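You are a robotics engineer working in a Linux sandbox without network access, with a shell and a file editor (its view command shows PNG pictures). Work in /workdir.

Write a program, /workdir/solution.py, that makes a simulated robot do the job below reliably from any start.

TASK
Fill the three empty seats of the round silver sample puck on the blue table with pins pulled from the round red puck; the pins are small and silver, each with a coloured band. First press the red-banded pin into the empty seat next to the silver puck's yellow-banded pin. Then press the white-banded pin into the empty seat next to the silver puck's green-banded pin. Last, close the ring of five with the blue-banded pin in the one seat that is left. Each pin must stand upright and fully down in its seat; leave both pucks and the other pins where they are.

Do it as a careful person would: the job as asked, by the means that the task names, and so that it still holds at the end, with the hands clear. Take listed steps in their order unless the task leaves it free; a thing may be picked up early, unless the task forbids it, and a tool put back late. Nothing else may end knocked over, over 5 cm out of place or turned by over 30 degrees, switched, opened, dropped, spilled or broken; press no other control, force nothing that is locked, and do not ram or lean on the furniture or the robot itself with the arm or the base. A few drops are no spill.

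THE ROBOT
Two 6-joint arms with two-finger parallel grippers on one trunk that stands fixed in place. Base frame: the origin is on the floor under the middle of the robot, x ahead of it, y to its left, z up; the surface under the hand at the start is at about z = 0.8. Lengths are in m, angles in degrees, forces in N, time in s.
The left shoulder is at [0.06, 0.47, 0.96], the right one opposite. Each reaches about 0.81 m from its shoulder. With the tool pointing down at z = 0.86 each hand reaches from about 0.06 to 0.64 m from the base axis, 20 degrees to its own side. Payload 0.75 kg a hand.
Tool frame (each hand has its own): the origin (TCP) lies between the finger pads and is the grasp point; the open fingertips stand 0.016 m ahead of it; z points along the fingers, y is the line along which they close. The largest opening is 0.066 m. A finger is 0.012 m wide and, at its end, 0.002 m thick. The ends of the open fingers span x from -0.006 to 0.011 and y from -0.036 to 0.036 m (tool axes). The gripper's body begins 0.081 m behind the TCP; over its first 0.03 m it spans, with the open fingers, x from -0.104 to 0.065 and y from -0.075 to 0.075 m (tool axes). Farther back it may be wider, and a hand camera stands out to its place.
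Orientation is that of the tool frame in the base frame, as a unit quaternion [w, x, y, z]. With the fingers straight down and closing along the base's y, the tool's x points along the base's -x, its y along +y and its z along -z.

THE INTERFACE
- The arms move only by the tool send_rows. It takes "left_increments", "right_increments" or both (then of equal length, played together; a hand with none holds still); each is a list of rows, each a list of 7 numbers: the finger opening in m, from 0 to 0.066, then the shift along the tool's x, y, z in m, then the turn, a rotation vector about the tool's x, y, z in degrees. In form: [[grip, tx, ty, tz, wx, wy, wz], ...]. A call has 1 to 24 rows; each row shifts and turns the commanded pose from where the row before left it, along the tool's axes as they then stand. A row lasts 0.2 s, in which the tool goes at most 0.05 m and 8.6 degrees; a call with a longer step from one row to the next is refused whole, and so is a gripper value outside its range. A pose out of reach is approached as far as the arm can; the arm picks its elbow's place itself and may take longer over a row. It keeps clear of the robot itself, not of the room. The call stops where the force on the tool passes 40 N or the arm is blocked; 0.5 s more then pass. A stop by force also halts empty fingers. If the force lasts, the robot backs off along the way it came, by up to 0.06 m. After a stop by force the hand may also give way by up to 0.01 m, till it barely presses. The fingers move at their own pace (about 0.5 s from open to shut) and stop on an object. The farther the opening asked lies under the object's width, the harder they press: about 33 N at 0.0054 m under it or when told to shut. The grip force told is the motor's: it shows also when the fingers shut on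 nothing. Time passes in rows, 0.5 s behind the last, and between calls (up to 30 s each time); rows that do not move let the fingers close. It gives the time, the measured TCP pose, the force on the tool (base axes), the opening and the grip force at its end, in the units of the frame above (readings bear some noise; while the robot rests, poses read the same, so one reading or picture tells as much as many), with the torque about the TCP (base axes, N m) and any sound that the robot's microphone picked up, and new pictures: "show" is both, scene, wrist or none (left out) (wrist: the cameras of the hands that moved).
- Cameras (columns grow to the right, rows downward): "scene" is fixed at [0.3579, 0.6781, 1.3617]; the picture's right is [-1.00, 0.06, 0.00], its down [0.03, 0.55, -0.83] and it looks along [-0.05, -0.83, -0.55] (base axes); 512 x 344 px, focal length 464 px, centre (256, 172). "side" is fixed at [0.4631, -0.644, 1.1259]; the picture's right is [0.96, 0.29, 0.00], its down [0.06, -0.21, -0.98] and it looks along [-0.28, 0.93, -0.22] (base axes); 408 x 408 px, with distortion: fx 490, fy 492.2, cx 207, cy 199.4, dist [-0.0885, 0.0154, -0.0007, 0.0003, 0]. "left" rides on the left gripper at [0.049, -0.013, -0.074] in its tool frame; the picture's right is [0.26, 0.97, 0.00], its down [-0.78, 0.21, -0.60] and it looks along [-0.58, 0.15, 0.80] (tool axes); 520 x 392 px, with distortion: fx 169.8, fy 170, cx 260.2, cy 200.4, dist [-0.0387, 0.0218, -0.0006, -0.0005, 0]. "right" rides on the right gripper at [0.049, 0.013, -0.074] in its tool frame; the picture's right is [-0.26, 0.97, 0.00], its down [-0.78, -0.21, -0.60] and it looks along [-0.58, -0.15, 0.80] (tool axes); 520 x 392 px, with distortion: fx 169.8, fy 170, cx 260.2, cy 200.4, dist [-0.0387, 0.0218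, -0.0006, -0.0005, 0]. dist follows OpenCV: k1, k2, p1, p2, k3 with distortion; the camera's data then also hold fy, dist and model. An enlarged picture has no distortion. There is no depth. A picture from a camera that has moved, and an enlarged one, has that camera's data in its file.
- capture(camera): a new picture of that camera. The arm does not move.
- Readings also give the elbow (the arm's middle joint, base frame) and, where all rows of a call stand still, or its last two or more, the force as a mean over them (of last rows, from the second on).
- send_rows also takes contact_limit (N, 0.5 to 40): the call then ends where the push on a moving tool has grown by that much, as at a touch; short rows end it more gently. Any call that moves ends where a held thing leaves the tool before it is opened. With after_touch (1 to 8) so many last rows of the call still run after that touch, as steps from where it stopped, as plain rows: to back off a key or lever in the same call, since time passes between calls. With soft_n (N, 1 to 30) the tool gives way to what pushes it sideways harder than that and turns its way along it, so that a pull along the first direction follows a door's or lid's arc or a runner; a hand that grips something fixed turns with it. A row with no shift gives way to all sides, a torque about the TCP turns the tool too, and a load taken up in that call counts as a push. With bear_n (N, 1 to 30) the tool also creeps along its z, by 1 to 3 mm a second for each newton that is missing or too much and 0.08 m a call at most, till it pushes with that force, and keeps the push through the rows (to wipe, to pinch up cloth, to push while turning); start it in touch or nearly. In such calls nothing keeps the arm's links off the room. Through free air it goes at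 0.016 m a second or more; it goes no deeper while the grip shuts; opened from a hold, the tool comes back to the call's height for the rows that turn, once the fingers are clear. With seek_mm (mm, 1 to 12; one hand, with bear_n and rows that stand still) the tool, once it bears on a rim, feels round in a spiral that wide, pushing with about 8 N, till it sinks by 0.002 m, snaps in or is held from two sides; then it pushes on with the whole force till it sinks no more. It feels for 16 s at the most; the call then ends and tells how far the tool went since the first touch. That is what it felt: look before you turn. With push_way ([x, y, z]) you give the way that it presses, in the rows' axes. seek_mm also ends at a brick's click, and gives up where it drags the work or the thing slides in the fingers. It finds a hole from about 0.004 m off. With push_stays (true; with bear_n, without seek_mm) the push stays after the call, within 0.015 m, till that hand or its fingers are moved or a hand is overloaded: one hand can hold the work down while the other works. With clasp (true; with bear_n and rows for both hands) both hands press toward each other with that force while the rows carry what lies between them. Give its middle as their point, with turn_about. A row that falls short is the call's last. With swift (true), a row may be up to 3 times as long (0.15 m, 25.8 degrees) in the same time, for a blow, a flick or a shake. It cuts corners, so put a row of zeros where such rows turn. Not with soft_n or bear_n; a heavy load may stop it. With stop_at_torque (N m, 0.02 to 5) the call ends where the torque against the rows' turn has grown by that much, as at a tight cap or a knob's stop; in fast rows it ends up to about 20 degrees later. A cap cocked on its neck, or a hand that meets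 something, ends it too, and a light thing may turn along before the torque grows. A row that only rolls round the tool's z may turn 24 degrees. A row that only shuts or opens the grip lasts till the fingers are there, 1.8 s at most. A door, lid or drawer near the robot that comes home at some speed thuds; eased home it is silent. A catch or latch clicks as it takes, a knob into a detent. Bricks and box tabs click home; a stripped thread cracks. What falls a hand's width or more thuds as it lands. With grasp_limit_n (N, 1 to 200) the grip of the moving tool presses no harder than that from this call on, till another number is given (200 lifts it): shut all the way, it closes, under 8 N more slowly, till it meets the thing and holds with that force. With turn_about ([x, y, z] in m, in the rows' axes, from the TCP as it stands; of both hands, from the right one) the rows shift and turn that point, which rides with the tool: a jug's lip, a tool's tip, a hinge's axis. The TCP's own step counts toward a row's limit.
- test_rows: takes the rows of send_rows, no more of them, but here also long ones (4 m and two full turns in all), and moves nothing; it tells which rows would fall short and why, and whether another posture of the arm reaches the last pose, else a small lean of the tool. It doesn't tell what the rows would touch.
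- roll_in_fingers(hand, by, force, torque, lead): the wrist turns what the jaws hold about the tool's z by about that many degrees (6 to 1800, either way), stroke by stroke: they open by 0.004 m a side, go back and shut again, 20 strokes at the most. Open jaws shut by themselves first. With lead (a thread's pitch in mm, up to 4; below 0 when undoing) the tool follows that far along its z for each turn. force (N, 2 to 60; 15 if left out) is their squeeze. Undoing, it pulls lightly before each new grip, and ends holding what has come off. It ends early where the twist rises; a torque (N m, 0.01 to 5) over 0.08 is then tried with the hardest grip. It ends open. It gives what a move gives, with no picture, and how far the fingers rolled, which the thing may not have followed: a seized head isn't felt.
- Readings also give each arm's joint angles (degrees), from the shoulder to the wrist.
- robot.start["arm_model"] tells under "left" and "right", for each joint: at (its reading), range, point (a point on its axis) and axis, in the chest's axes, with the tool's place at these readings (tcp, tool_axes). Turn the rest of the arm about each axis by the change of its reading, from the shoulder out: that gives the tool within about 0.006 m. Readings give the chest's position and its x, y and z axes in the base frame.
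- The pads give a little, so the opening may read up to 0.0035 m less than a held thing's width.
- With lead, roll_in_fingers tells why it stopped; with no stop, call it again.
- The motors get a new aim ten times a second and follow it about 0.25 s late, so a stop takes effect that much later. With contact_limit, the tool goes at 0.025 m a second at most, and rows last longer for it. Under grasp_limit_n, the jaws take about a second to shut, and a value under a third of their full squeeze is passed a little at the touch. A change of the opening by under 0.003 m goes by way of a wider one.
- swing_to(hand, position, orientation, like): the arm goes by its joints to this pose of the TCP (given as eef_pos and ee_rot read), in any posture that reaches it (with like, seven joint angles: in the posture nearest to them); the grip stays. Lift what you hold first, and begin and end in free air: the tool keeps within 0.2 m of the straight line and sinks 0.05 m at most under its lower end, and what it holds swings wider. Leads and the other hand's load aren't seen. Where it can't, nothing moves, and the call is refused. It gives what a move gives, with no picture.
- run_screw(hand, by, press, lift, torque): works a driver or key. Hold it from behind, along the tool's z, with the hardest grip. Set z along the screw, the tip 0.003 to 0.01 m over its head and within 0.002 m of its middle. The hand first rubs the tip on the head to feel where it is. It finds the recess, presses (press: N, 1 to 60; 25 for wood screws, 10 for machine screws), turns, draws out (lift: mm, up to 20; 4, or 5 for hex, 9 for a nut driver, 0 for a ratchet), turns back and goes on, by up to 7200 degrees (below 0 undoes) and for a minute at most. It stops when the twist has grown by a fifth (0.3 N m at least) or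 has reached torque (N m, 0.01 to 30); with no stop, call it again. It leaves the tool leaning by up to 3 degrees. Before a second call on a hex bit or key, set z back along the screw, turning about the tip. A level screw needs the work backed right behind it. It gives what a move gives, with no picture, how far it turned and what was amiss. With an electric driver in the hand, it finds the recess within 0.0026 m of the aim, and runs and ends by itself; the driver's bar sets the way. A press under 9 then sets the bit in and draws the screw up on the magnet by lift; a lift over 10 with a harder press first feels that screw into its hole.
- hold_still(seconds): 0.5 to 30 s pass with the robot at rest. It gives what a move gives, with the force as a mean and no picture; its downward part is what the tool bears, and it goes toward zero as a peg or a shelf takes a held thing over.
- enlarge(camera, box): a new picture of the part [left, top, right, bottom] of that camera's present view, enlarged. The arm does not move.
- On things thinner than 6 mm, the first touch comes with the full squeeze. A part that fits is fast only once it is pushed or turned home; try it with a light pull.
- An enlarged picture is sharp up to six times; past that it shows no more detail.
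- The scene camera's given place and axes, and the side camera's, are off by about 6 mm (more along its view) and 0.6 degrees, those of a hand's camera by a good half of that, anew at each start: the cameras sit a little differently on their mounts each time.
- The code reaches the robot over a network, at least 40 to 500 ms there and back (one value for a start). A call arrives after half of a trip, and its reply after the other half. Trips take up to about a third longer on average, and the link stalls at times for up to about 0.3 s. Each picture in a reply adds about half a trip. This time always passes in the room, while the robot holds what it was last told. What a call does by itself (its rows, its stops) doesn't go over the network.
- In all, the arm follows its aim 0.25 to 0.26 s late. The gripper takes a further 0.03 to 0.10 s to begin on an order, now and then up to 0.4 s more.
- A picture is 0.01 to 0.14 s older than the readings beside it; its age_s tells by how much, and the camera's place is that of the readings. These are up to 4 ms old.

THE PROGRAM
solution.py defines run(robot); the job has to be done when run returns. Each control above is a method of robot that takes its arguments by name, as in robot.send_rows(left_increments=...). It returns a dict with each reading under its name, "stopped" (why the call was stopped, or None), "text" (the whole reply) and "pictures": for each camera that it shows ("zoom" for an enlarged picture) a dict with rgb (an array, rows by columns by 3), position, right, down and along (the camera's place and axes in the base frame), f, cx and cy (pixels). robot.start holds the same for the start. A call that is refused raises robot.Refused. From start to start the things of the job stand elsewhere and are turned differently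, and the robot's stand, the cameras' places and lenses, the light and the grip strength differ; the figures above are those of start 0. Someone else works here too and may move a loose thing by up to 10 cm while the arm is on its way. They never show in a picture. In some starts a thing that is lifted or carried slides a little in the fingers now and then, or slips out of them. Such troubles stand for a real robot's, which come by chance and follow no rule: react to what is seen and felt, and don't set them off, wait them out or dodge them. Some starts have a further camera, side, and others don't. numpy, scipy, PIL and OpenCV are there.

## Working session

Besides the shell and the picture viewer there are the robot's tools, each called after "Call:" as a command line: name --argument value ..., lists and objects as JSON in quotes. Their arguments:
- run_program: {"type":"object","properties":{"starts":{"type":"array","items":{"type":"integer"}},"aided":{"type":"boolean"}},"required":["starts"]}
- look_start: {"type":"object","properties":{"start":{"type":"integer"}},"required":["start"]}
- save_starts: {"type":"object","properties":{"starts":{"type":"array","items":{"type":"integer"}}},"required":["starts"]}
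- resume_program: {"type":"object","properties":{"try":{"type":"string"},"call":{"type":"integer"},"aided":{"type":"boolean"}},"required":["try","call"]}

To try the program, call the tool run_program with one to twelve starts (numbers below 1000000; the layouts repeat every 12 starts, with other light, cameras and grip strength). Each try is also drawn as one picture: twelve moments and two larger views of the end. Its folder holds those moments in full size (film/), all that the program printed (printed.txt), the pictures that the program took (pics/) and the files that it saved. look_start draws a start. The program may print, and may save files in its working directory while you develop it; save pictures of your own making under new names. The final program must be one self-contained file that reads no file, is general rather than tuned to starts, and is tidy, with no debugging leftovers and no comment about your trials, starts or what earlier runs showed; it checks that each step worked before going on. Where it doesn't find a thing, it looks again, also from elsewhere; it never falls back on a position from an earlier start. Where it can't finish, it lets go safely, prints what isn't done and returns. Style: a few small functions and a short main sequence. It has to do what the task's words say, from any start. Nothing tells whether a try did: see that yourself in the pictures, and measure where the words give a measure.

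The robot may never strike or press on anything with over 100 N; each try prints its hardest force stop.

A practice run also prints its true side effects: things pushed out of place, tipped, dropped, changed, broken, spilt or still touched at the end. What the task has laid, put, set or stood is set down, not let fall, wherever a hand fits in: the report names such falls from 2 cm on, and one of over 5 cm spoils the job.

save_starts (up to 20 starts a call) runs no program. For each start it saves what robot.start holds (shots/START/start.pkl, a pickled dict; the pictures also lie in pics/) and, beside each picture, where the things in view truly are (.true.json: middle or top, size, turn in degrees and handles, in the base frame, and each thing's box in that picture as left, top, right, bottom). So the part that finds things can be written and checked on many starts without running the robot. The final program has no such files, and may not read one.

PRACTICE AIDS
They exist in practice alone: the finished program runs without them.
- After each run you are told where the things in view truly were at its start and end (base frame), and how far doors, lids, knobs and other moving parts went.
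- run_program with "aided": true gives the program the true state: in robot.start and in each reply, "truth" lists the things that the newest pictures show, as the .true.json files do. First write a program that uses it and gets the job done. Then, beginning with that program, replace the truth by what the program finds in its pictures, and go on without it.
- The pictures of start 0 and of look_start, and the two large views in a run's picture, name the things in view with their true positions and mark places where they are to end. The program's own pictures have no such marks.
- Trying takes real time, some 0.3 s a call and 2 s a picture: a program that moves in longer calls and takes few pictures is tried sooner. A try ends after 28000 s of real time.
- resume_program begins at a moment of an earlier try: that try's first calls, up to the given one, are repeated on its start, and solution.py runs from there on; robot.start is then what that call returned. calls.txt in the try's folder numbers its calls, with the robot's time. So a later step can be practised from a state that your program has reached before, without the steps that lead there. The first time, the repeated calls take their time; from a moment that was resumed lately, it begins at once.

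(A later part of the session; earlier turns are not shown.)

View /tmp/m.png

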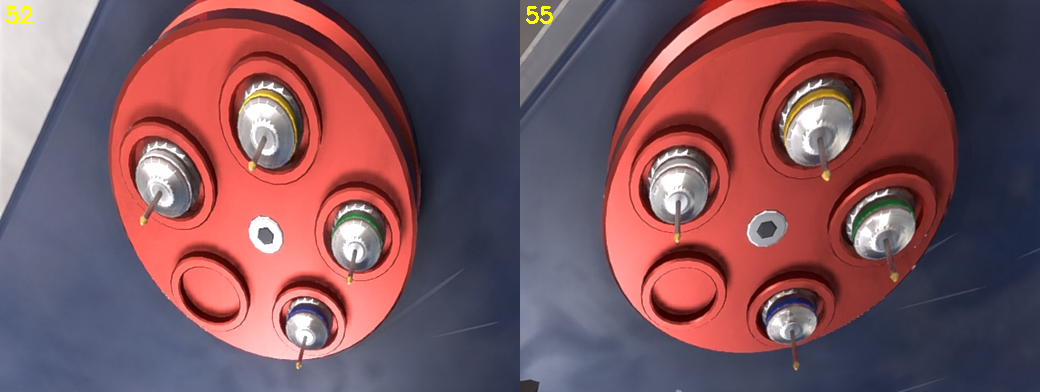

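```bash
cd /workdir; wc -l src/*.py; cat src/a_head.py src/b_fit.py src/c_models.py
```

```text
   90 src/a_head.py
  143 src/b_fit.py
   67 src/c_models.py
  139 src/d_arm.py
  150 src/e_see.py
  148 src/f_hand.py
   54 src/g_plan.py
  266 src/h_job.py
 1057 total
"""Move three sample pins from the red puck into the empty seats of the silver puck.

The hand's camera sees the fingertips, the held pin and the puck in one picture. Edge models of
all three are fitted to it, and the hand is steered by where they lie relative to each other.
"""
from contextlib import suppress

import cv2
import numpy as np
from scipy.optimize import linear_sum_assignment
from scipy.spatial.transform import Rotation as Rot

MM = 1e-3
UP = np.array([0.0, 0.0, 1.0])
TABLE = 0.8
PUCK_TOP = TABLE + 22 * MM
RING_HEIGHT = 3
SEATS = np.array([[21 * np.cos(a), 21 * np.sin(a), 0] for a in np.radians(72 * np.arange(5))]) * MM

# Circular edges as (radius, height) in mm, over the puck's top face or the pin's foot.
PUCK_EDGES = [(32.6, 0.0), (33.5, -0.88), (33.5, -6.6), (33.5, -15.4), (3.6, 0.15)]
RING_EDGES = [(9.27, 2.75), (7.28, 2.88), (9.35, 0.0), (7.25, 0.0)]
PIN_EDGES = [(5.9, 0.35), (5.1, 1.85), (5.3, 3.2), (5.3, 5.2), (5.1, 6.15), (2.2, 8.0)]


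class Trouble(Exception):
    """The job cannot go on."""


class Lost(Exception):
    """A puck or the held pin is not where it was; a new look is needed."""


# ---------------------------------------------------------------- poses

def unit(v):
    return v / np.linalg.norm(v, axis=-1, keepdims=True)


def frame(rotation=np.eye(3), position=(0, 0, 0)):
    out = np.zeros(np.broadcast_shapes(np.shape(rotation)[:-2], np.shape(position)[:-1]) + (4, 4))
    out[..., :3, :3], out[..., :3, 3], out[..., 3, 3] = rotation, position, 1
    return out


def shifted(x=0.0, y=0.0, z=0.0):
    return frame(position=np.array([x, y, z]) * MM)


def carry(pose, points):
    return points @ pose[:3, :3].T + pose[:3, 3]


def stepped(pose, step):
    return frame(Rot.from_rotvec(step[3:]).as_matrix() @ pose[:3, :3], pose[:3, 3] + step[:3])


def between(a, b):
    """The shift and turn, in base axes, that lead from pose a to pose b."""
    turn = Rot.from_matrix(b[..., :3, :3] @ a[..., :3, :3].swapaxes(-1, -2)).as_rotvec()
    return np.concatenate([b[..., :3, 3] - a[..., :3, 3], turn], -1)


def spread(shift, turn):
    """How far a pose may be off, from mm and degrees."""
    return np.diag(np.r_[np.ones(3) * shift * MM, np.ones(3) * np.radians(turn)])


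def turned_spread(pose, shift, turn):
    """The same, given along the pose's own axes."""
    return np.kron(np.eye(2), pose[:3, :3]) @ spread(shift, turn)


def turned(heading):
    return frame(Rot.from_euler("z", heading, degrees=True).as_matrix())


def leaning(tilt):
    """Tool axes with the fingers pointing down and, by this tilt, toward +x."""
    return frame(Rot.from_euler("y", 180 - tilt, degrees=True).as_matrix())


def bearing(v):
    return np.degrees(np.arctan2(v[1], v[0]))


def lean(pose):
    return np.degrees(np.arccos(np.clip(pose[2, 2], -1, 1)))


# ---------------------------------------------------------------- fitting edge models to pictures

WIDE_SEARCH = dict(count=6000, blurs=(1.6, 1.3, 1, 0.8, 0.6, 0.45, 0.3, 0.2))


class View:
    """A picture with its camera."""

    def __init__(self, picture):
        self.rgb = picture["rgb"].astype(np.float32)
        axes = np.array([picture[k] for k in ("right", "down", "along")], float)
        self.pose = frame(Rot.from_matrix(axes.T).as_matrix(), picture["position"])
        self.f = np.array([picture["f"], picture.get("fy", picture["f"])])
        self.centre = np.array([picture["cx"], picture["cy"]])
        self.dist = np.array(picture.get("dist", np.zeros(5)), float)
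        self.size = np.array(self.rgb.shape[1::-1])
        self.gx, self.gy = sharp_slopes(self.rgb)
        self.floor = 1.0 + 4 * np.percentile((self.gx ** 2 + self.gy ** 2).mean(-1), 60)
        self.field = edge_field(self.gx + 1j * self.gy, self.floor)

    @property
    def eye(self):
        return self.pose[:3, 3]

    def project(self, points):
        c = (points - self.eye) @ self.pose[:3, :3]
        xy = c[..., :2] / np.maximum(c[..., 2:], 1e-3)
        r2 = np.minimum((xy ** 2).sum(-1, keepdims=True), 4)
        return xy * (1 + self.dist[0] * r2 + self.dist[1] * r2 ** 2) * self.f + self.centre

    def inside(self, uv, margin=2):
        return ((uv >= margin) & (uv < self.size - 1 - margin)).all(-1)

    def colour(self, points):
        return np.median(sample(self.rgb, self.project(points)), -2)

    def blurred(self, pixels):
        return cv2.GaussianBlur(self.field, (0, 0), pixels)


def sharp_slopes(rgb):
    """Colour gradients with the soft ones, those of shadows, taken out."""
    tone = 16 * np.sqrt(rgb + 10)
    fine, broad = ([cv2.Sobel(cv2.GaussianBlur(tone, (0, 0), blur), cv2.CV_32F, *d, scale=1 / 8)
                    for d in ((1, 0), (0, 1))] for blur in (0.8, 2.6))
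    size = [np.sqrt((gx ** 2 + gy ** 2).sum(-1, keepdims=True)) for gx, gy in (fine, broad)]
    keep = np.clip(1 - 1.15 * size[1] / (size[0] + 1e-3), 0, 1)
    return fine[0] * keep, fine[1] * keep


def edge_field(slopes, floor):
    """Edge strength from 0 to 1 as a vector at twice the edge's angle, so that its sign drops out."""
    field = (slopes ** 2).mean(-1) / ((np.abs(slopes) ** 2).mean(-1) + floor)
    return np.dstack([field.real, field.imag]).astype(np.float32)


def sample(image, uv):
    grid = np.clip(uv, -9, 9999).astype(np.float32).reshape(-1, uv.shape[-2], 2)
    parts = [cv2.remap(image, grid[k:k + 30000], None, cv2.INTER_LINEAR) for k in range(0, len(grid), 30000)]
    return np.concatenate(parts).reshape(uv.shape[:-1] + image.shape[2:])


def outline(view, pose, edges):
    """Where these edges show when their thing has this pose, and their normals in the picture."""
    points = carry(pose, edges[..., :3])
    uv = view.project(points)
    return uv, unit(view.project(points + 1e-4 * edges[..., 3:] @ pose[:3, :3].T) - uv + 1e-12) @ [[0, 1], [-1, 0]]


def agreement(field, uv, normal):
    x, y = normal[..., 0], normal[..., 1]
    seen = sample(field, uv)
    return (seen[..., 0] * (x * x - y * y) + seen[..., 1] * 2 * x * y).mean(-1)


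def likely_places(view, grid, allowed, edges, blur, apart):
    """The places of a grid, so many cells apart, where these edges lie best on the picture's, with their scores."""
    score = np.zeros(allowed.shape, np.float32)
    allowed = allowed & view.inside(view.project(grid), 5)
    if allowed.any():
        shapes = edges + np.pad(grid[allowed], ((0, 0), (0, 3)))[:, None]
        score[allowed] = agreement(view.blurred(blur), *outline(view, frame(), shapes))
    peaks = allowed & (score == cv2.dilate(score, np.ones((2 * apart + 1,) * 2)))
    return sorted(zip(grid[peaks], score[peaks]), key=lambda found: -found[1])


def jacobian(view, pose, points):
    uv, arm = view.project(points), points - pose[:3, 3]
    return np.stack([view.project(points + s[:3] + np.cross(s[3:], arm)) - uv for s in np.eye(6) * 1e-5], -1) / 1e-5


def search(view, pose, edges, doubt, count, blurs):
    """Annealed random search for the pose at which the edges lie best on the picture's."""
    rng = np.random.default_rng(0)
    edges = edges[rng.permutation(len(edges))[:350]]
    points = carry(pose, edges[:, :3])
    normal = outline(view, pose, edges)[1]
    rows = jacobian(view, pose, points)
    pixel = np.linalg.norm(rows[:, :, :3], axis=2).mean() * MM
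    flat = rows.reshape(-1, 6) @ doubt
    gain, axes = np.linalg.eigh(flat.T @ flat / len(points))
    gain, axes = np.sqrt(np.maximum(gain, 1e-9)) / pixel, doubt @ axes
    steps = rng.normal(size=(count, 6)) @ axes.T
    steps[0] = 0
    for blur in blurs:
        turns = Rot.from_rotvec(steps[:, 3:]).as_matrix()
        moved = (points - pose[:3, 3]) @ turns.transpose(0, 2, 1) + pose[:3, 3] + steps[:, None, :3]
        score = agreement(view.blurred(max(blur * pixel, 0.7)), view.project(moved), normal)
        best = steps[np.argsort(-score)[:count // 150]]
        steps = np.repeat(best, 40, 0)
        steps += (rng.normal(size=steps.shape) * np.minimum(0.5, 0.7 * blur / gain)) @ axes.T
        steps[::40] = best
    return stepped(pose, best[0])


def refine(view, pose, edges, prior, doubt):
    """Pull each edge point onto the edge beside it. Gives the pose and how well it fits, from 0 to 1."""
    for width in (3, 2.5, 2, 2, 1.5, 1.5, 1.5, 1.5):
        points = carry(pose, edges[:, :3])
        uv, normal = outline(view, pose, edges)
        offsets = np.linspace(-2.5 * width, 2.5 * width, 25)
        probe = uv[:, None] + normal[:, None] * offsets[:, None]
        slope = sample(view.gx, probe) * normal[:, :1, None] + sample(view.gy, probe) * normal[:, 1:, None]
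        power = (slope ** 2).mean(-1)
        weight = power * np.exp(-0.5 * (offsets / width) ** 2)
        shift = weight @ offsets / (weight.sum(1) + 1e-6)
        trust = weight.max(1) / (power.max(1) + view.floor) * view.inside(uv, 2 * width) / (1 + (shift / width) ** 2)
        rows = (jacobian(view, pose, points) * normal[:, :, None]).sum(1)
        stiff = np.linalg.inv(doubt @ doubt.T) * (3 * width) ** 2
        pull = 1.6 * rows.T @ (trust * shift) + stiff @ between(pose, prior)
        pose = stepped(pose, np.linalg.solve(rows.T * trust @ rows + stiff, pull))
    return pose, agreement(view.field, *outline(view, pose, edges)) / max(view.inside(uv).mean(), 0.5)


def fit(view, prior, model, doubt, count=1500, blurs=(0.8, 0.6, 0.4, 0.25, 0.18)):
    """Fit a model, a function from a pose to the edges in sight, near the prior pose."""
    pose, edges = prior, model(prior)
    if len(edges) > 60:
        pose = search(view, prior, edges, doubt, count, blurs)
        edges = model(pose)
    return refine(view, pose, edges, prior, doubt) if len(edges) > 60 else (prior, 0.0)


# ---------------------------------------------------------------- the things' shapes

def circles(edges, centre=(0, 0, 0), spacing=1.0):
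    """Rows of point and tangent."""
    out = []
    for radius, height in edges:
        a = np.linspace(0, 2 * np.pi, int(2 * np.pi * radius / spacing), endpoint=False)
        cos, sin = np.cos(a), np.sin(a)
        out.append(np.c_[np.c_[radius * cos, radius * sin, 0 * a + height] * MM + centre, -sin, cos, 0 * a])
    return np.vstack(out)


def line(start, way, first, last, count):
    way = unit(np.array(way, float))
    return np.c_[(np.array(start) + np.linspace(first, last, count)[:, None] * way) * MM, np.tile(way, (count, 1))]


def puck_height(xy, filled):
    height = np.where(np.linalg.norm(xy, axis=-1) < 32.6 * MM, -0.1, -999)
    for seat, pin in zip(SEATS, filled):
        r = np.linalg.norm(xy - seat[:2], axis=-1) / MM
        height = np.where((r > 7.4) & (r < 9.1), 2.8, height)
        if pin:
            height = np.where(r < 6, np.interp(r, [2, 4.9, 5, 5.8, 6], [7.9, 6.0, 1.5, 1.5, 0]), height)
    return height * MM


def puck_edges(view, pose, filled):
    eye = carry(np.linalg.inv(pose), view.eye)
    body = circles(PUCK_EDGES, spacing=1.4)
    body = body[(body[:, 2] > -0.5 * MM) | (((eye - body[:, :3]) * body[:, :3])[:, :2].sum(1) > 0)]
    edges = np.vstack([body] + [circles(RING_EDGES, seat) for seat in SEATS])
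    rays = edges[:, None, :3] + unit(eye - edges[:, None, :3]) * np.r_[0.6:12:0.6, 12:60:1.2][:, None] * MM
    return edges[(rays[..., 2] > puck_height(rays[..., :2], filled)).all(1)]


def pin_edges(view, pose, lowest=0.0):
    toward = unit(carry(np.linalg.inv(pose), view.eye) * [1, 1, 0])
    side = np.cross(UP, toward)
    rims = circles([e for e in PIN_EDGES if e[1] >= lowest], spacing=0.4)
    rims = rims[(rims[:, :3] @ toward > 0) | (rims[:, 2] > 6 * MM)]
    needle = [line(s * 0.4 * side, UP, 9, 18, 45) for s in (1, -1)]
    ends = [line(z * UP + r * toward, side, -0.25, 0.25, 14) for r, z in ((0.4, 8), (0.55, 18.1), (-0.2, 19.6))]
    return np.vstack([rims] + needle + ends)


def flange_height(pin):
    """How high in mm the foot's rim stands at its highest, for a pin's pose over a puck's face."""
    return pin[2, 3] / MM + 6 * np.sin(np.radians(lean(pin)))


def finger_edges(gap):
    """In tool axes, from the middle between the fingers' ends."""
    y = gap / MM / 2 - 0.19
    return np.vstack([edge for s in (1, -1) for edge in (
        line((4.885, s * (y + 2.1), 0), (0.195, s * 0.452, -1), 1, 16, 40),
        line((4.885, s * y, 0), (-1, 0, 0), 0.7, 9.1, 30),
        line((-4.885, s * y, 0), (-0.349, s * 0.096, -1), 1, 18, 40))])


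def finger_clearance(points, gap):
    """The distance in mm of points, given as the finger edges are, from the fingers closing from this gap."""
    x, y, z = np.abs(points[..., 0]) / MM, np.abs(points[..., 1]) / MM, points[..., 2] / MM
    out = y - gap / MM / 2
    return np.max([z, 5 - y, (out - 2.1 + 0.47 * z) / 1.1, (x - 4.9 + 0.35 * z + 0.28 * np.maximum(out, 0)) / 1.1], 0)
```

```bash
cd /workdir; cat src/d_arm.py src/e_see.py
```

```text
# ---------------------------------------------------------------- the arm

PARKED = (0.27, 0.42, 1.08)


class Arm:
    """Kinematics and motion of one arm with soft, sticky joints."""

    JOINTS = [0, 1, 3, 4, 5, 6]
    FINE = [1, 3, 4, 5]

    def __init__(self, robot, name):
        self.robot, self.name = robot, name
        model = robot.start["arm_model"][name]
        chest = frame(np.array(robot.start["chest axes"]).T, robot.start["chest position"])
        self.zero = np.radians(model["at"])[self.JOINTS]
        self.limits = np.radians(model["range"])[self.JOINTS]
        self.pivots = carry(chest, np.array(model["point"])[self.JOINTS])
        self.axes = unit(np.array(model["axis"])[self.JOINTS] @ chest[:3, :3].T)
        self.tool = chest @ frame(Rot.from_matrix(np.array(model["tool_axes"]).T).as_matrix(), model["tcp"])
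        self.shoulder = self.pivots[1]
        self.sag = np.radians([0, -0.65, 0, 0, -0.15, 0])
        self.friction = np.radians([0.15, 1.15, 0.4, 0.15, 0.21, 0.14])
        self.read(robot.start)
        self.aim, self.grip = self.pose, min(self.gap, 0.066)

    def forward(self, q):
        """The tool's pose and the Jacobian, for one set of joint angles or many."""
        link, ways, places = frame(position=np.zeros(q.shape[:-1] + (3,))), [], []
        for k, (axis, pivot) in enumerate(zip(self.axes, self.pivots)):
            ways.append(link[..., :3, :3] @ axis)
            places.append(link[..., :3, :3] @ pivot + link[..., :3, 3])
            turn = Rot.from_rotvec(axis * (q - self.zero)[..., k, None]).as_matrix()
            link = link @ frame(turn, pivot - turn @ pivot)
        pose = link @ self.tool
        columns = [np.concatenate([np.cross(w, pose[..., :3, 3] - p), w], -1) for w, p in zip(ways, places)]
        return pose, np.stack(columns, -1)

    def inverse(self, goal, q):
        for _ in range(40):
            pose, jac = self.forward(q)
            back = jac.swapaxes(-1, -2)
            step = np.linalg.solve(back @ jac + 1e-5 * np.eye(6), back @ between(pose, goal)[..., None])[..., 0]
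            size = np.abs(step).max(-1, keepdims=True)
            q = np.clip(q + step * 0.25 / np.maximum(size, 0.25), *self.limits.T)
            if size.max() < 1e-6:
                break
        return q

    def read(self, reply):
        """Take the joint angles, made finer by the pose that is told with them."""
        w, x, y, z = reply[self.name + "_ee_rot"]
        told = frame(Rot.from_quat([x, y, z, w]).as_matrix(), reply[self.name + "_eef_pos"])
        q = np.radians(reply[self.name + "_joint angles"])[self.JOINTS]
        pose, jac = self.forward(q)
        weight = np.array([6, 6, 6, 0.75, 0.75, 0.75])
        jac = jac * weight[:, None]
        self.q = q + np.linalg.solve(jac.T @ jac + np.eye(6), jac.T @ (weight * between(pose, told)))
        self.pose = self.forward(self.q)[0]
        self.gap = reply[self.name + "_finger_gap"]

    def send(self, poses):
        rows = []
        for pose in poses:
            step = np.linalg.inv(self.aim) @ pose
            rows.append([self.grip, *step[:3, 3].tolist(), *Rot.from_matrix(step[:3, :3]).as_rotvec(True).tolist()])
            self.aim = pose
        for first in range(0, len(rows), 24):
            reply = self.robot.send_rows(**{self.name + "_increments": rows[first:first + 24]}, show="none")
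            self.read(reply)
            if reply["stopped"]:
                self.aim = self.pose
                return False
        return True

    def follow(self, path, learn):
        """Go through these joint angles. Each joint is led by its friction and left in the middle of it.

        The shoulder's sag and friction grow with the reach. What is missed corrects both for the next time.
        """
        path = np.array(path)
        ways = np.diff(path, axis=0)
        ways = np.sign(ways) * (np.abs(ways) * len(ways) > np.radians(0.02))
        reach = np.linalg.norm((self.forward(path)[0][:, :3, 3] - self.shoulder)[:, :2], axis=1)
        load = np.radians(np.outer(reach - 0.55, np.eye(6)[1]))
        middle = path + self.sag - 3.5 * load
        aims = middle + np.vstack([ways[:1], ways]) * (self.friction + 1.2 * load)
        done = self.send(self.forward(np.vstack([aims, aims[-1], aims[-1], middle[-1]]))[0])
        dbg('      dq', np.degrees(path[-1] - path[0]), 'miss', np.degrees(self.q - path[-1]), 'sag', np.degrees(self.sag), np.degrees(self.friction), '%.2f' % reach[-1])
        if done:
            short = learn * np.clip(path[-1] - self.q, -0.012, 0.012)
            self.sag = self.sag + short
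            self.friction = np.maximum(self.friction + short * ways[-1] * [0.2, 0.8, 0.2, 0.1, 0.2, 0.1], 0)
        return done

    def move(self, goal, pace=0.02):
        """Take the tool along a straight line. On a stretched arm the joints' friction alone can stop a call."""
        for _ in range(6):
            step = between(self.pose, goal)
            count = int(np.ceil(max(np.linalg.norm(step[:3]) / pace, np.linalg.norm(step[3:]) / 0.07, 1)))
            path = [self.q]
            for k in range(1, count + 1):
                path.append(self.inverse(stepped(self.pose, step * k / count), path[-1]))
            if self.follow(path, 0.4) or np.linalg.norm(between(self.pose, goal)[:3]) < 0.012:
                return
        raise Trouble(f"the {self.name} arm is blocked")

    def rates(self, q, point):
        """How a point in tool axes moves with each joint, and how the fingers' line of closing tips."""
        pose, jac = self.forward(q)
        return np.vstack([jac[:3] + np.cross(jac[3:].T, pose[:3, :3] @ point).T, np.cross(pose[:3, 1], UP) @ jac[3:]])

    def nudge(self, point, shift, learn=0.25):
        """Shift a point by the shoulder's pitch and the wrist alone, which is finer than with all joints."""
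        count = int(np.linalg.norm(shift) / (3 * MM)) + 1
        path = [self.q]
        for _ in range(count):
            step = np.zeros(6)
            step[self.FINE] = np.linalg.solve(self.rates(path[-1], point)[:, self.FINE], np.r_[shift / count, 0])
            path.append(path[-1] + step)
        self.follow(path, learn)

    def dip(self, point, depth):
        """Lower a point by the shoulder's pitch alone; what it meets is pressed softly."""
        step = np.eye(6)[1] * -depth / self.rates(self.q, point)[2, 1]
        self.follow(np.linspace(self.q, self.q + step, int(depth / (2 * MM)) + 2), 0)

    def set_grip(self, opening):
        self.grip = opening
        self.send([self.aim] * 5)

    def relax(self):
        self.follow([self.q, self.q], 0)

    def park(self, place):
        """Hang the fingers straight down at this place, mirrored to the arm's own side."""
        self.move(frame(position=place * np.sign([1, self.shoulder[1], 1])) @ leaning(0), 0.03)


# ---------------------------------------------------------------- finding the pucks and their pins

HUES = {"red": (100, 24, 19), "yellow": (140, 110, 28), "green": (28, 68, 35), "blue": (30, 35, 78)}
BANDS = [*HUES, "white"]
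RIM = circles([(33.2, -0.4)], spacing=6)


def wall_colour(view, pose, radius, height):
    """The colour of a round thing's wall where it faces the camera."""
    a = np.radians(bearing(carry(np.linalg.inv(pose), view.eye)) + np.linspace(-50, 50, 21))
    return view.colour(carry(pose, np.c_[radius * np.cos(a), radius * np.sin(a), 0 * a + height] * MM))


def band_colour(view, pin):
    return wall_colour(view, pin, 5.3, 4.1)


def likeness(colour):
    """How like each of the bands this colour is."""
    logs = np.log(np.array([colour, *HUES.values()]) + 5.0)
    chroma, *hues = logs - logs.mean(1, keepdims=True)
    along, strength = unit(np.array(hues)) @ chroma, np.linalg.norm(chroma)
    return np.r_[along - np.sqrt(np.maximum(strength ** 2 - along ** 2, 0)), 0.4 - strength]


class Thing:
    """Something that holds or is a pin, with its pose as the working hand sees it.

    EXTENT is what a picture of it has to show; OVERSHOOT is how far in mm the fingers aim past it to rest on it.
    """

    def fit(self, view, prior, doubt, hidden, **effort):
        def model(pose):
            edges = self.edges(view, pose)
            return edges[sample(hidden, view.project(carry(pose, edges[:, :3]))) < 0.5]

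        pose, quality = fit(view, prior, model, doubt, **effort)
        dbg('    fit', self.name, 'q %.2f' % quality, mmdeg(between(prior, pose)))
        if quality > self.GOOD_FIT:
            self.pose = pose
        return quality > self.GOOD_FIT


class Puck(Thing):
    """A puck, the colours of the pins in its five seats, and their poses on it."""

    GOOD_FIT, OVERSHOOT = 0.39, 1.5
    EXTENT = np.vstack([RIM[:, :3], SEATS + 19 * MM * UP])

    def __init__(self, colour):
        self.name, self.is_red = colour + " puck", colour == "red"
        self.pose, self.bands, self.pins = None, [None] * 5, [None] * 5

    def edges(self, view, pose):
        return puck_edges(view, pose, self.bands)

    def seat(self, k):
        return self.pose @ frame(position=SEATS[k])

    def obstacles(self, but=None):
        return np.array([carry(self.pose, SEATS[k] + z * MM * UP)
                         for k in range(5) if self.bands[k] and k != but for z in (12, 15, 18)]).reshape(-1, 3)

    def has_colour(self, view, pose):
        """Glare can wash out the top, so the near wall is looked at too."""
        top = circles([(10, 0), (31, 0)], spacing=4)[:, :3]
        colours = view.colour(carry(pose, top)), wall_colour(view, pose, 33.5, -3)
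        dbg('    colour', self.name, *[np.round(c[0] / c[1], 2) for c in colours])
        return any(red > 1.5 * green for red, green, _ in colours) == self.is_red

    def spot(self, view):
        """Look all over the table for a disc of the puck's size and colour."""
        grid = np.stack(np.meshgrid(np.arange(0.25, 0.78, 0.003), np.arange(-0.55, 0.55, 0.003), PUCK_TOP), -1)[:, :, 0]
        large = 66 * MM * view.f[0] / np.linalg.norm(grid - view.eye, axis=-1) > 22
        for place, score in likely_places(view, grid, large, RIM, 0.7, 13):
            if score > 0.48 and self.has_colour(view, frame(position=place)):
                self.pose = frame(position=place)
                return True
        return False

    def find(self, view, hidden):
        """Fit the puck near its rough place, whichever way it is turned."""
        body = circles(PUCK_EDGES[:2] + PUCK_EDGES[4:], spacing=1)
        pose = search(view, self.pose, body, spread(10, 3), 9000, (3, 2.2, 1.6, 1.2, 0.9, 0.6, 0.4))
        rings = np.vstack([circles(RING_EDGES[:2], seat) for seat in SEATS])
        field = view.blurred(3)
        pose = max((pose @ turned(a) for a in range(-36, 36, 2)),
                   key=lambda p: agreement(field, *outline(view, p, rings)))
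        return self.has_colour(view, pose) and self.fit(view, pose, spread(4, 3), hidden, **WIDE_SEARCH)

    def seated_pin(self, view, k):
        """Fit a pin to seat k: anywhere in the play that the seat leaves it, or caught on the ring."""
        sides = [self.seat(k) @ turned(a) for a in range(0, 360, 45)]
        upright = [self.seat(k)] + [side @ shifted(x=0.9) for side in sides]
        caught = [side @ shifted(1.5, 0, 1.6) @ leaning(196) for side in sides]
        fits = [refine(view, p, pin_edges(view, p, 3), p, spread([0.6, 0.6, 0.2], 1.7)) for p in upright + caught]
        return max(fits, key=lambda found: found[1] - 0.003 * lean(np.linalg.inv(self.pose) @ found[0]))

    def read_pins(self, view):
        fits = [self.seated_pin(view, k) for k in range(5)]
        filled = [k for k in range(5) if fits[k][1] > 0.35]
        self.bands, self.pins = [None] * 5, [None] * 5
        if filled:
            match = np.array([likeness(band_colour(view, fits[k][0])) for k in filled])
            for row, band in zip(*linear_sum_assignment(match, maximize=True)):
                self.bands[filled[row]] = BANDS[band]
                self.pins[filled[row]] = np.linalg.inv(self.pose) @ fits[filled[row]][0]
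        for k in range(5): dbg('    seat', k, self.bands[k], 'q %.2f' % fits[k][1], band_colour(view, fits[k][0]), mmdeg(between(self.seat(k), fits[k][0]))[:5])

    def holds(self, k, colour):
        """Whether a pin of this colour stands upright and fully down in seat k."""
        return self.bands[k] == colour and flange_height(self.pins[k]) < 1.6


class Stray(Thing):
    """A pin that stands free, on the table or in the middle of a puck. It is picked like a puck's only pin."""

    GOOD_FIT, OVERSHOOT = 0.33, 0.3
    EXTENT = circles([(10, 0), (10, 19)], spacing=8)[:, :3]

    def __init__(self, colour, pose, pucks):
        self.name, self.pose, self.pucks = colour + "-banded pin", pose, pucks
        self.bands, self.pins = [colour], [frame()]

    def edges(self, view, pose):
        return pin_edges(view, pose)

    def seat(self, _):
        return self.pose @ shifted(z=0.8)

    def obstacles(self, _):
        return np.vstack([part for puck in self.pucks for part in (puck.obstacles(), carry(puck.pose, RIM[:, :3]))])

    def find(self, view, hidden):
        """Look round the present pose for a standing pin with this band."""
        steps = np.arange(-70, 70, 1.2) * MM
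        grid = carry(self.pose, np.stack(np.meshgrid(steps, steps, 0), -1)[:, :, 0])
        off = np.min([np.linalg.norm((grid - puck.pose[:3, 3])[..., :2], axis=-1) for puck in self.pucks], 0) / MM
        grid[off < 11] += (PUCK_TOP - TABLE) * self.pose[:3, 2]
        axes = self.pose[:3, :3]
        edges = self.edges(view, self.pose)[::4] @ np.kron(np.eye(2), axes.T)
        for place, score in likely_places(view, grid, (off < 11) | (off > 34), edges, 1.5, 8)[:5]:
            dbg('    candidate', place * 1e3, '%.2f' % score)
            if self.fit(view, frame(axes, place), spread(3, 3), hidden, **WIDE_SEARCH):
                dbg('    band', band_colour(view, self.pose), likeness(band_colour(view, self.pose)))
                if BANDS[likeness(band_colour(view, self.pose)).argmax()] in self.bands:
                    return True
        return False
```

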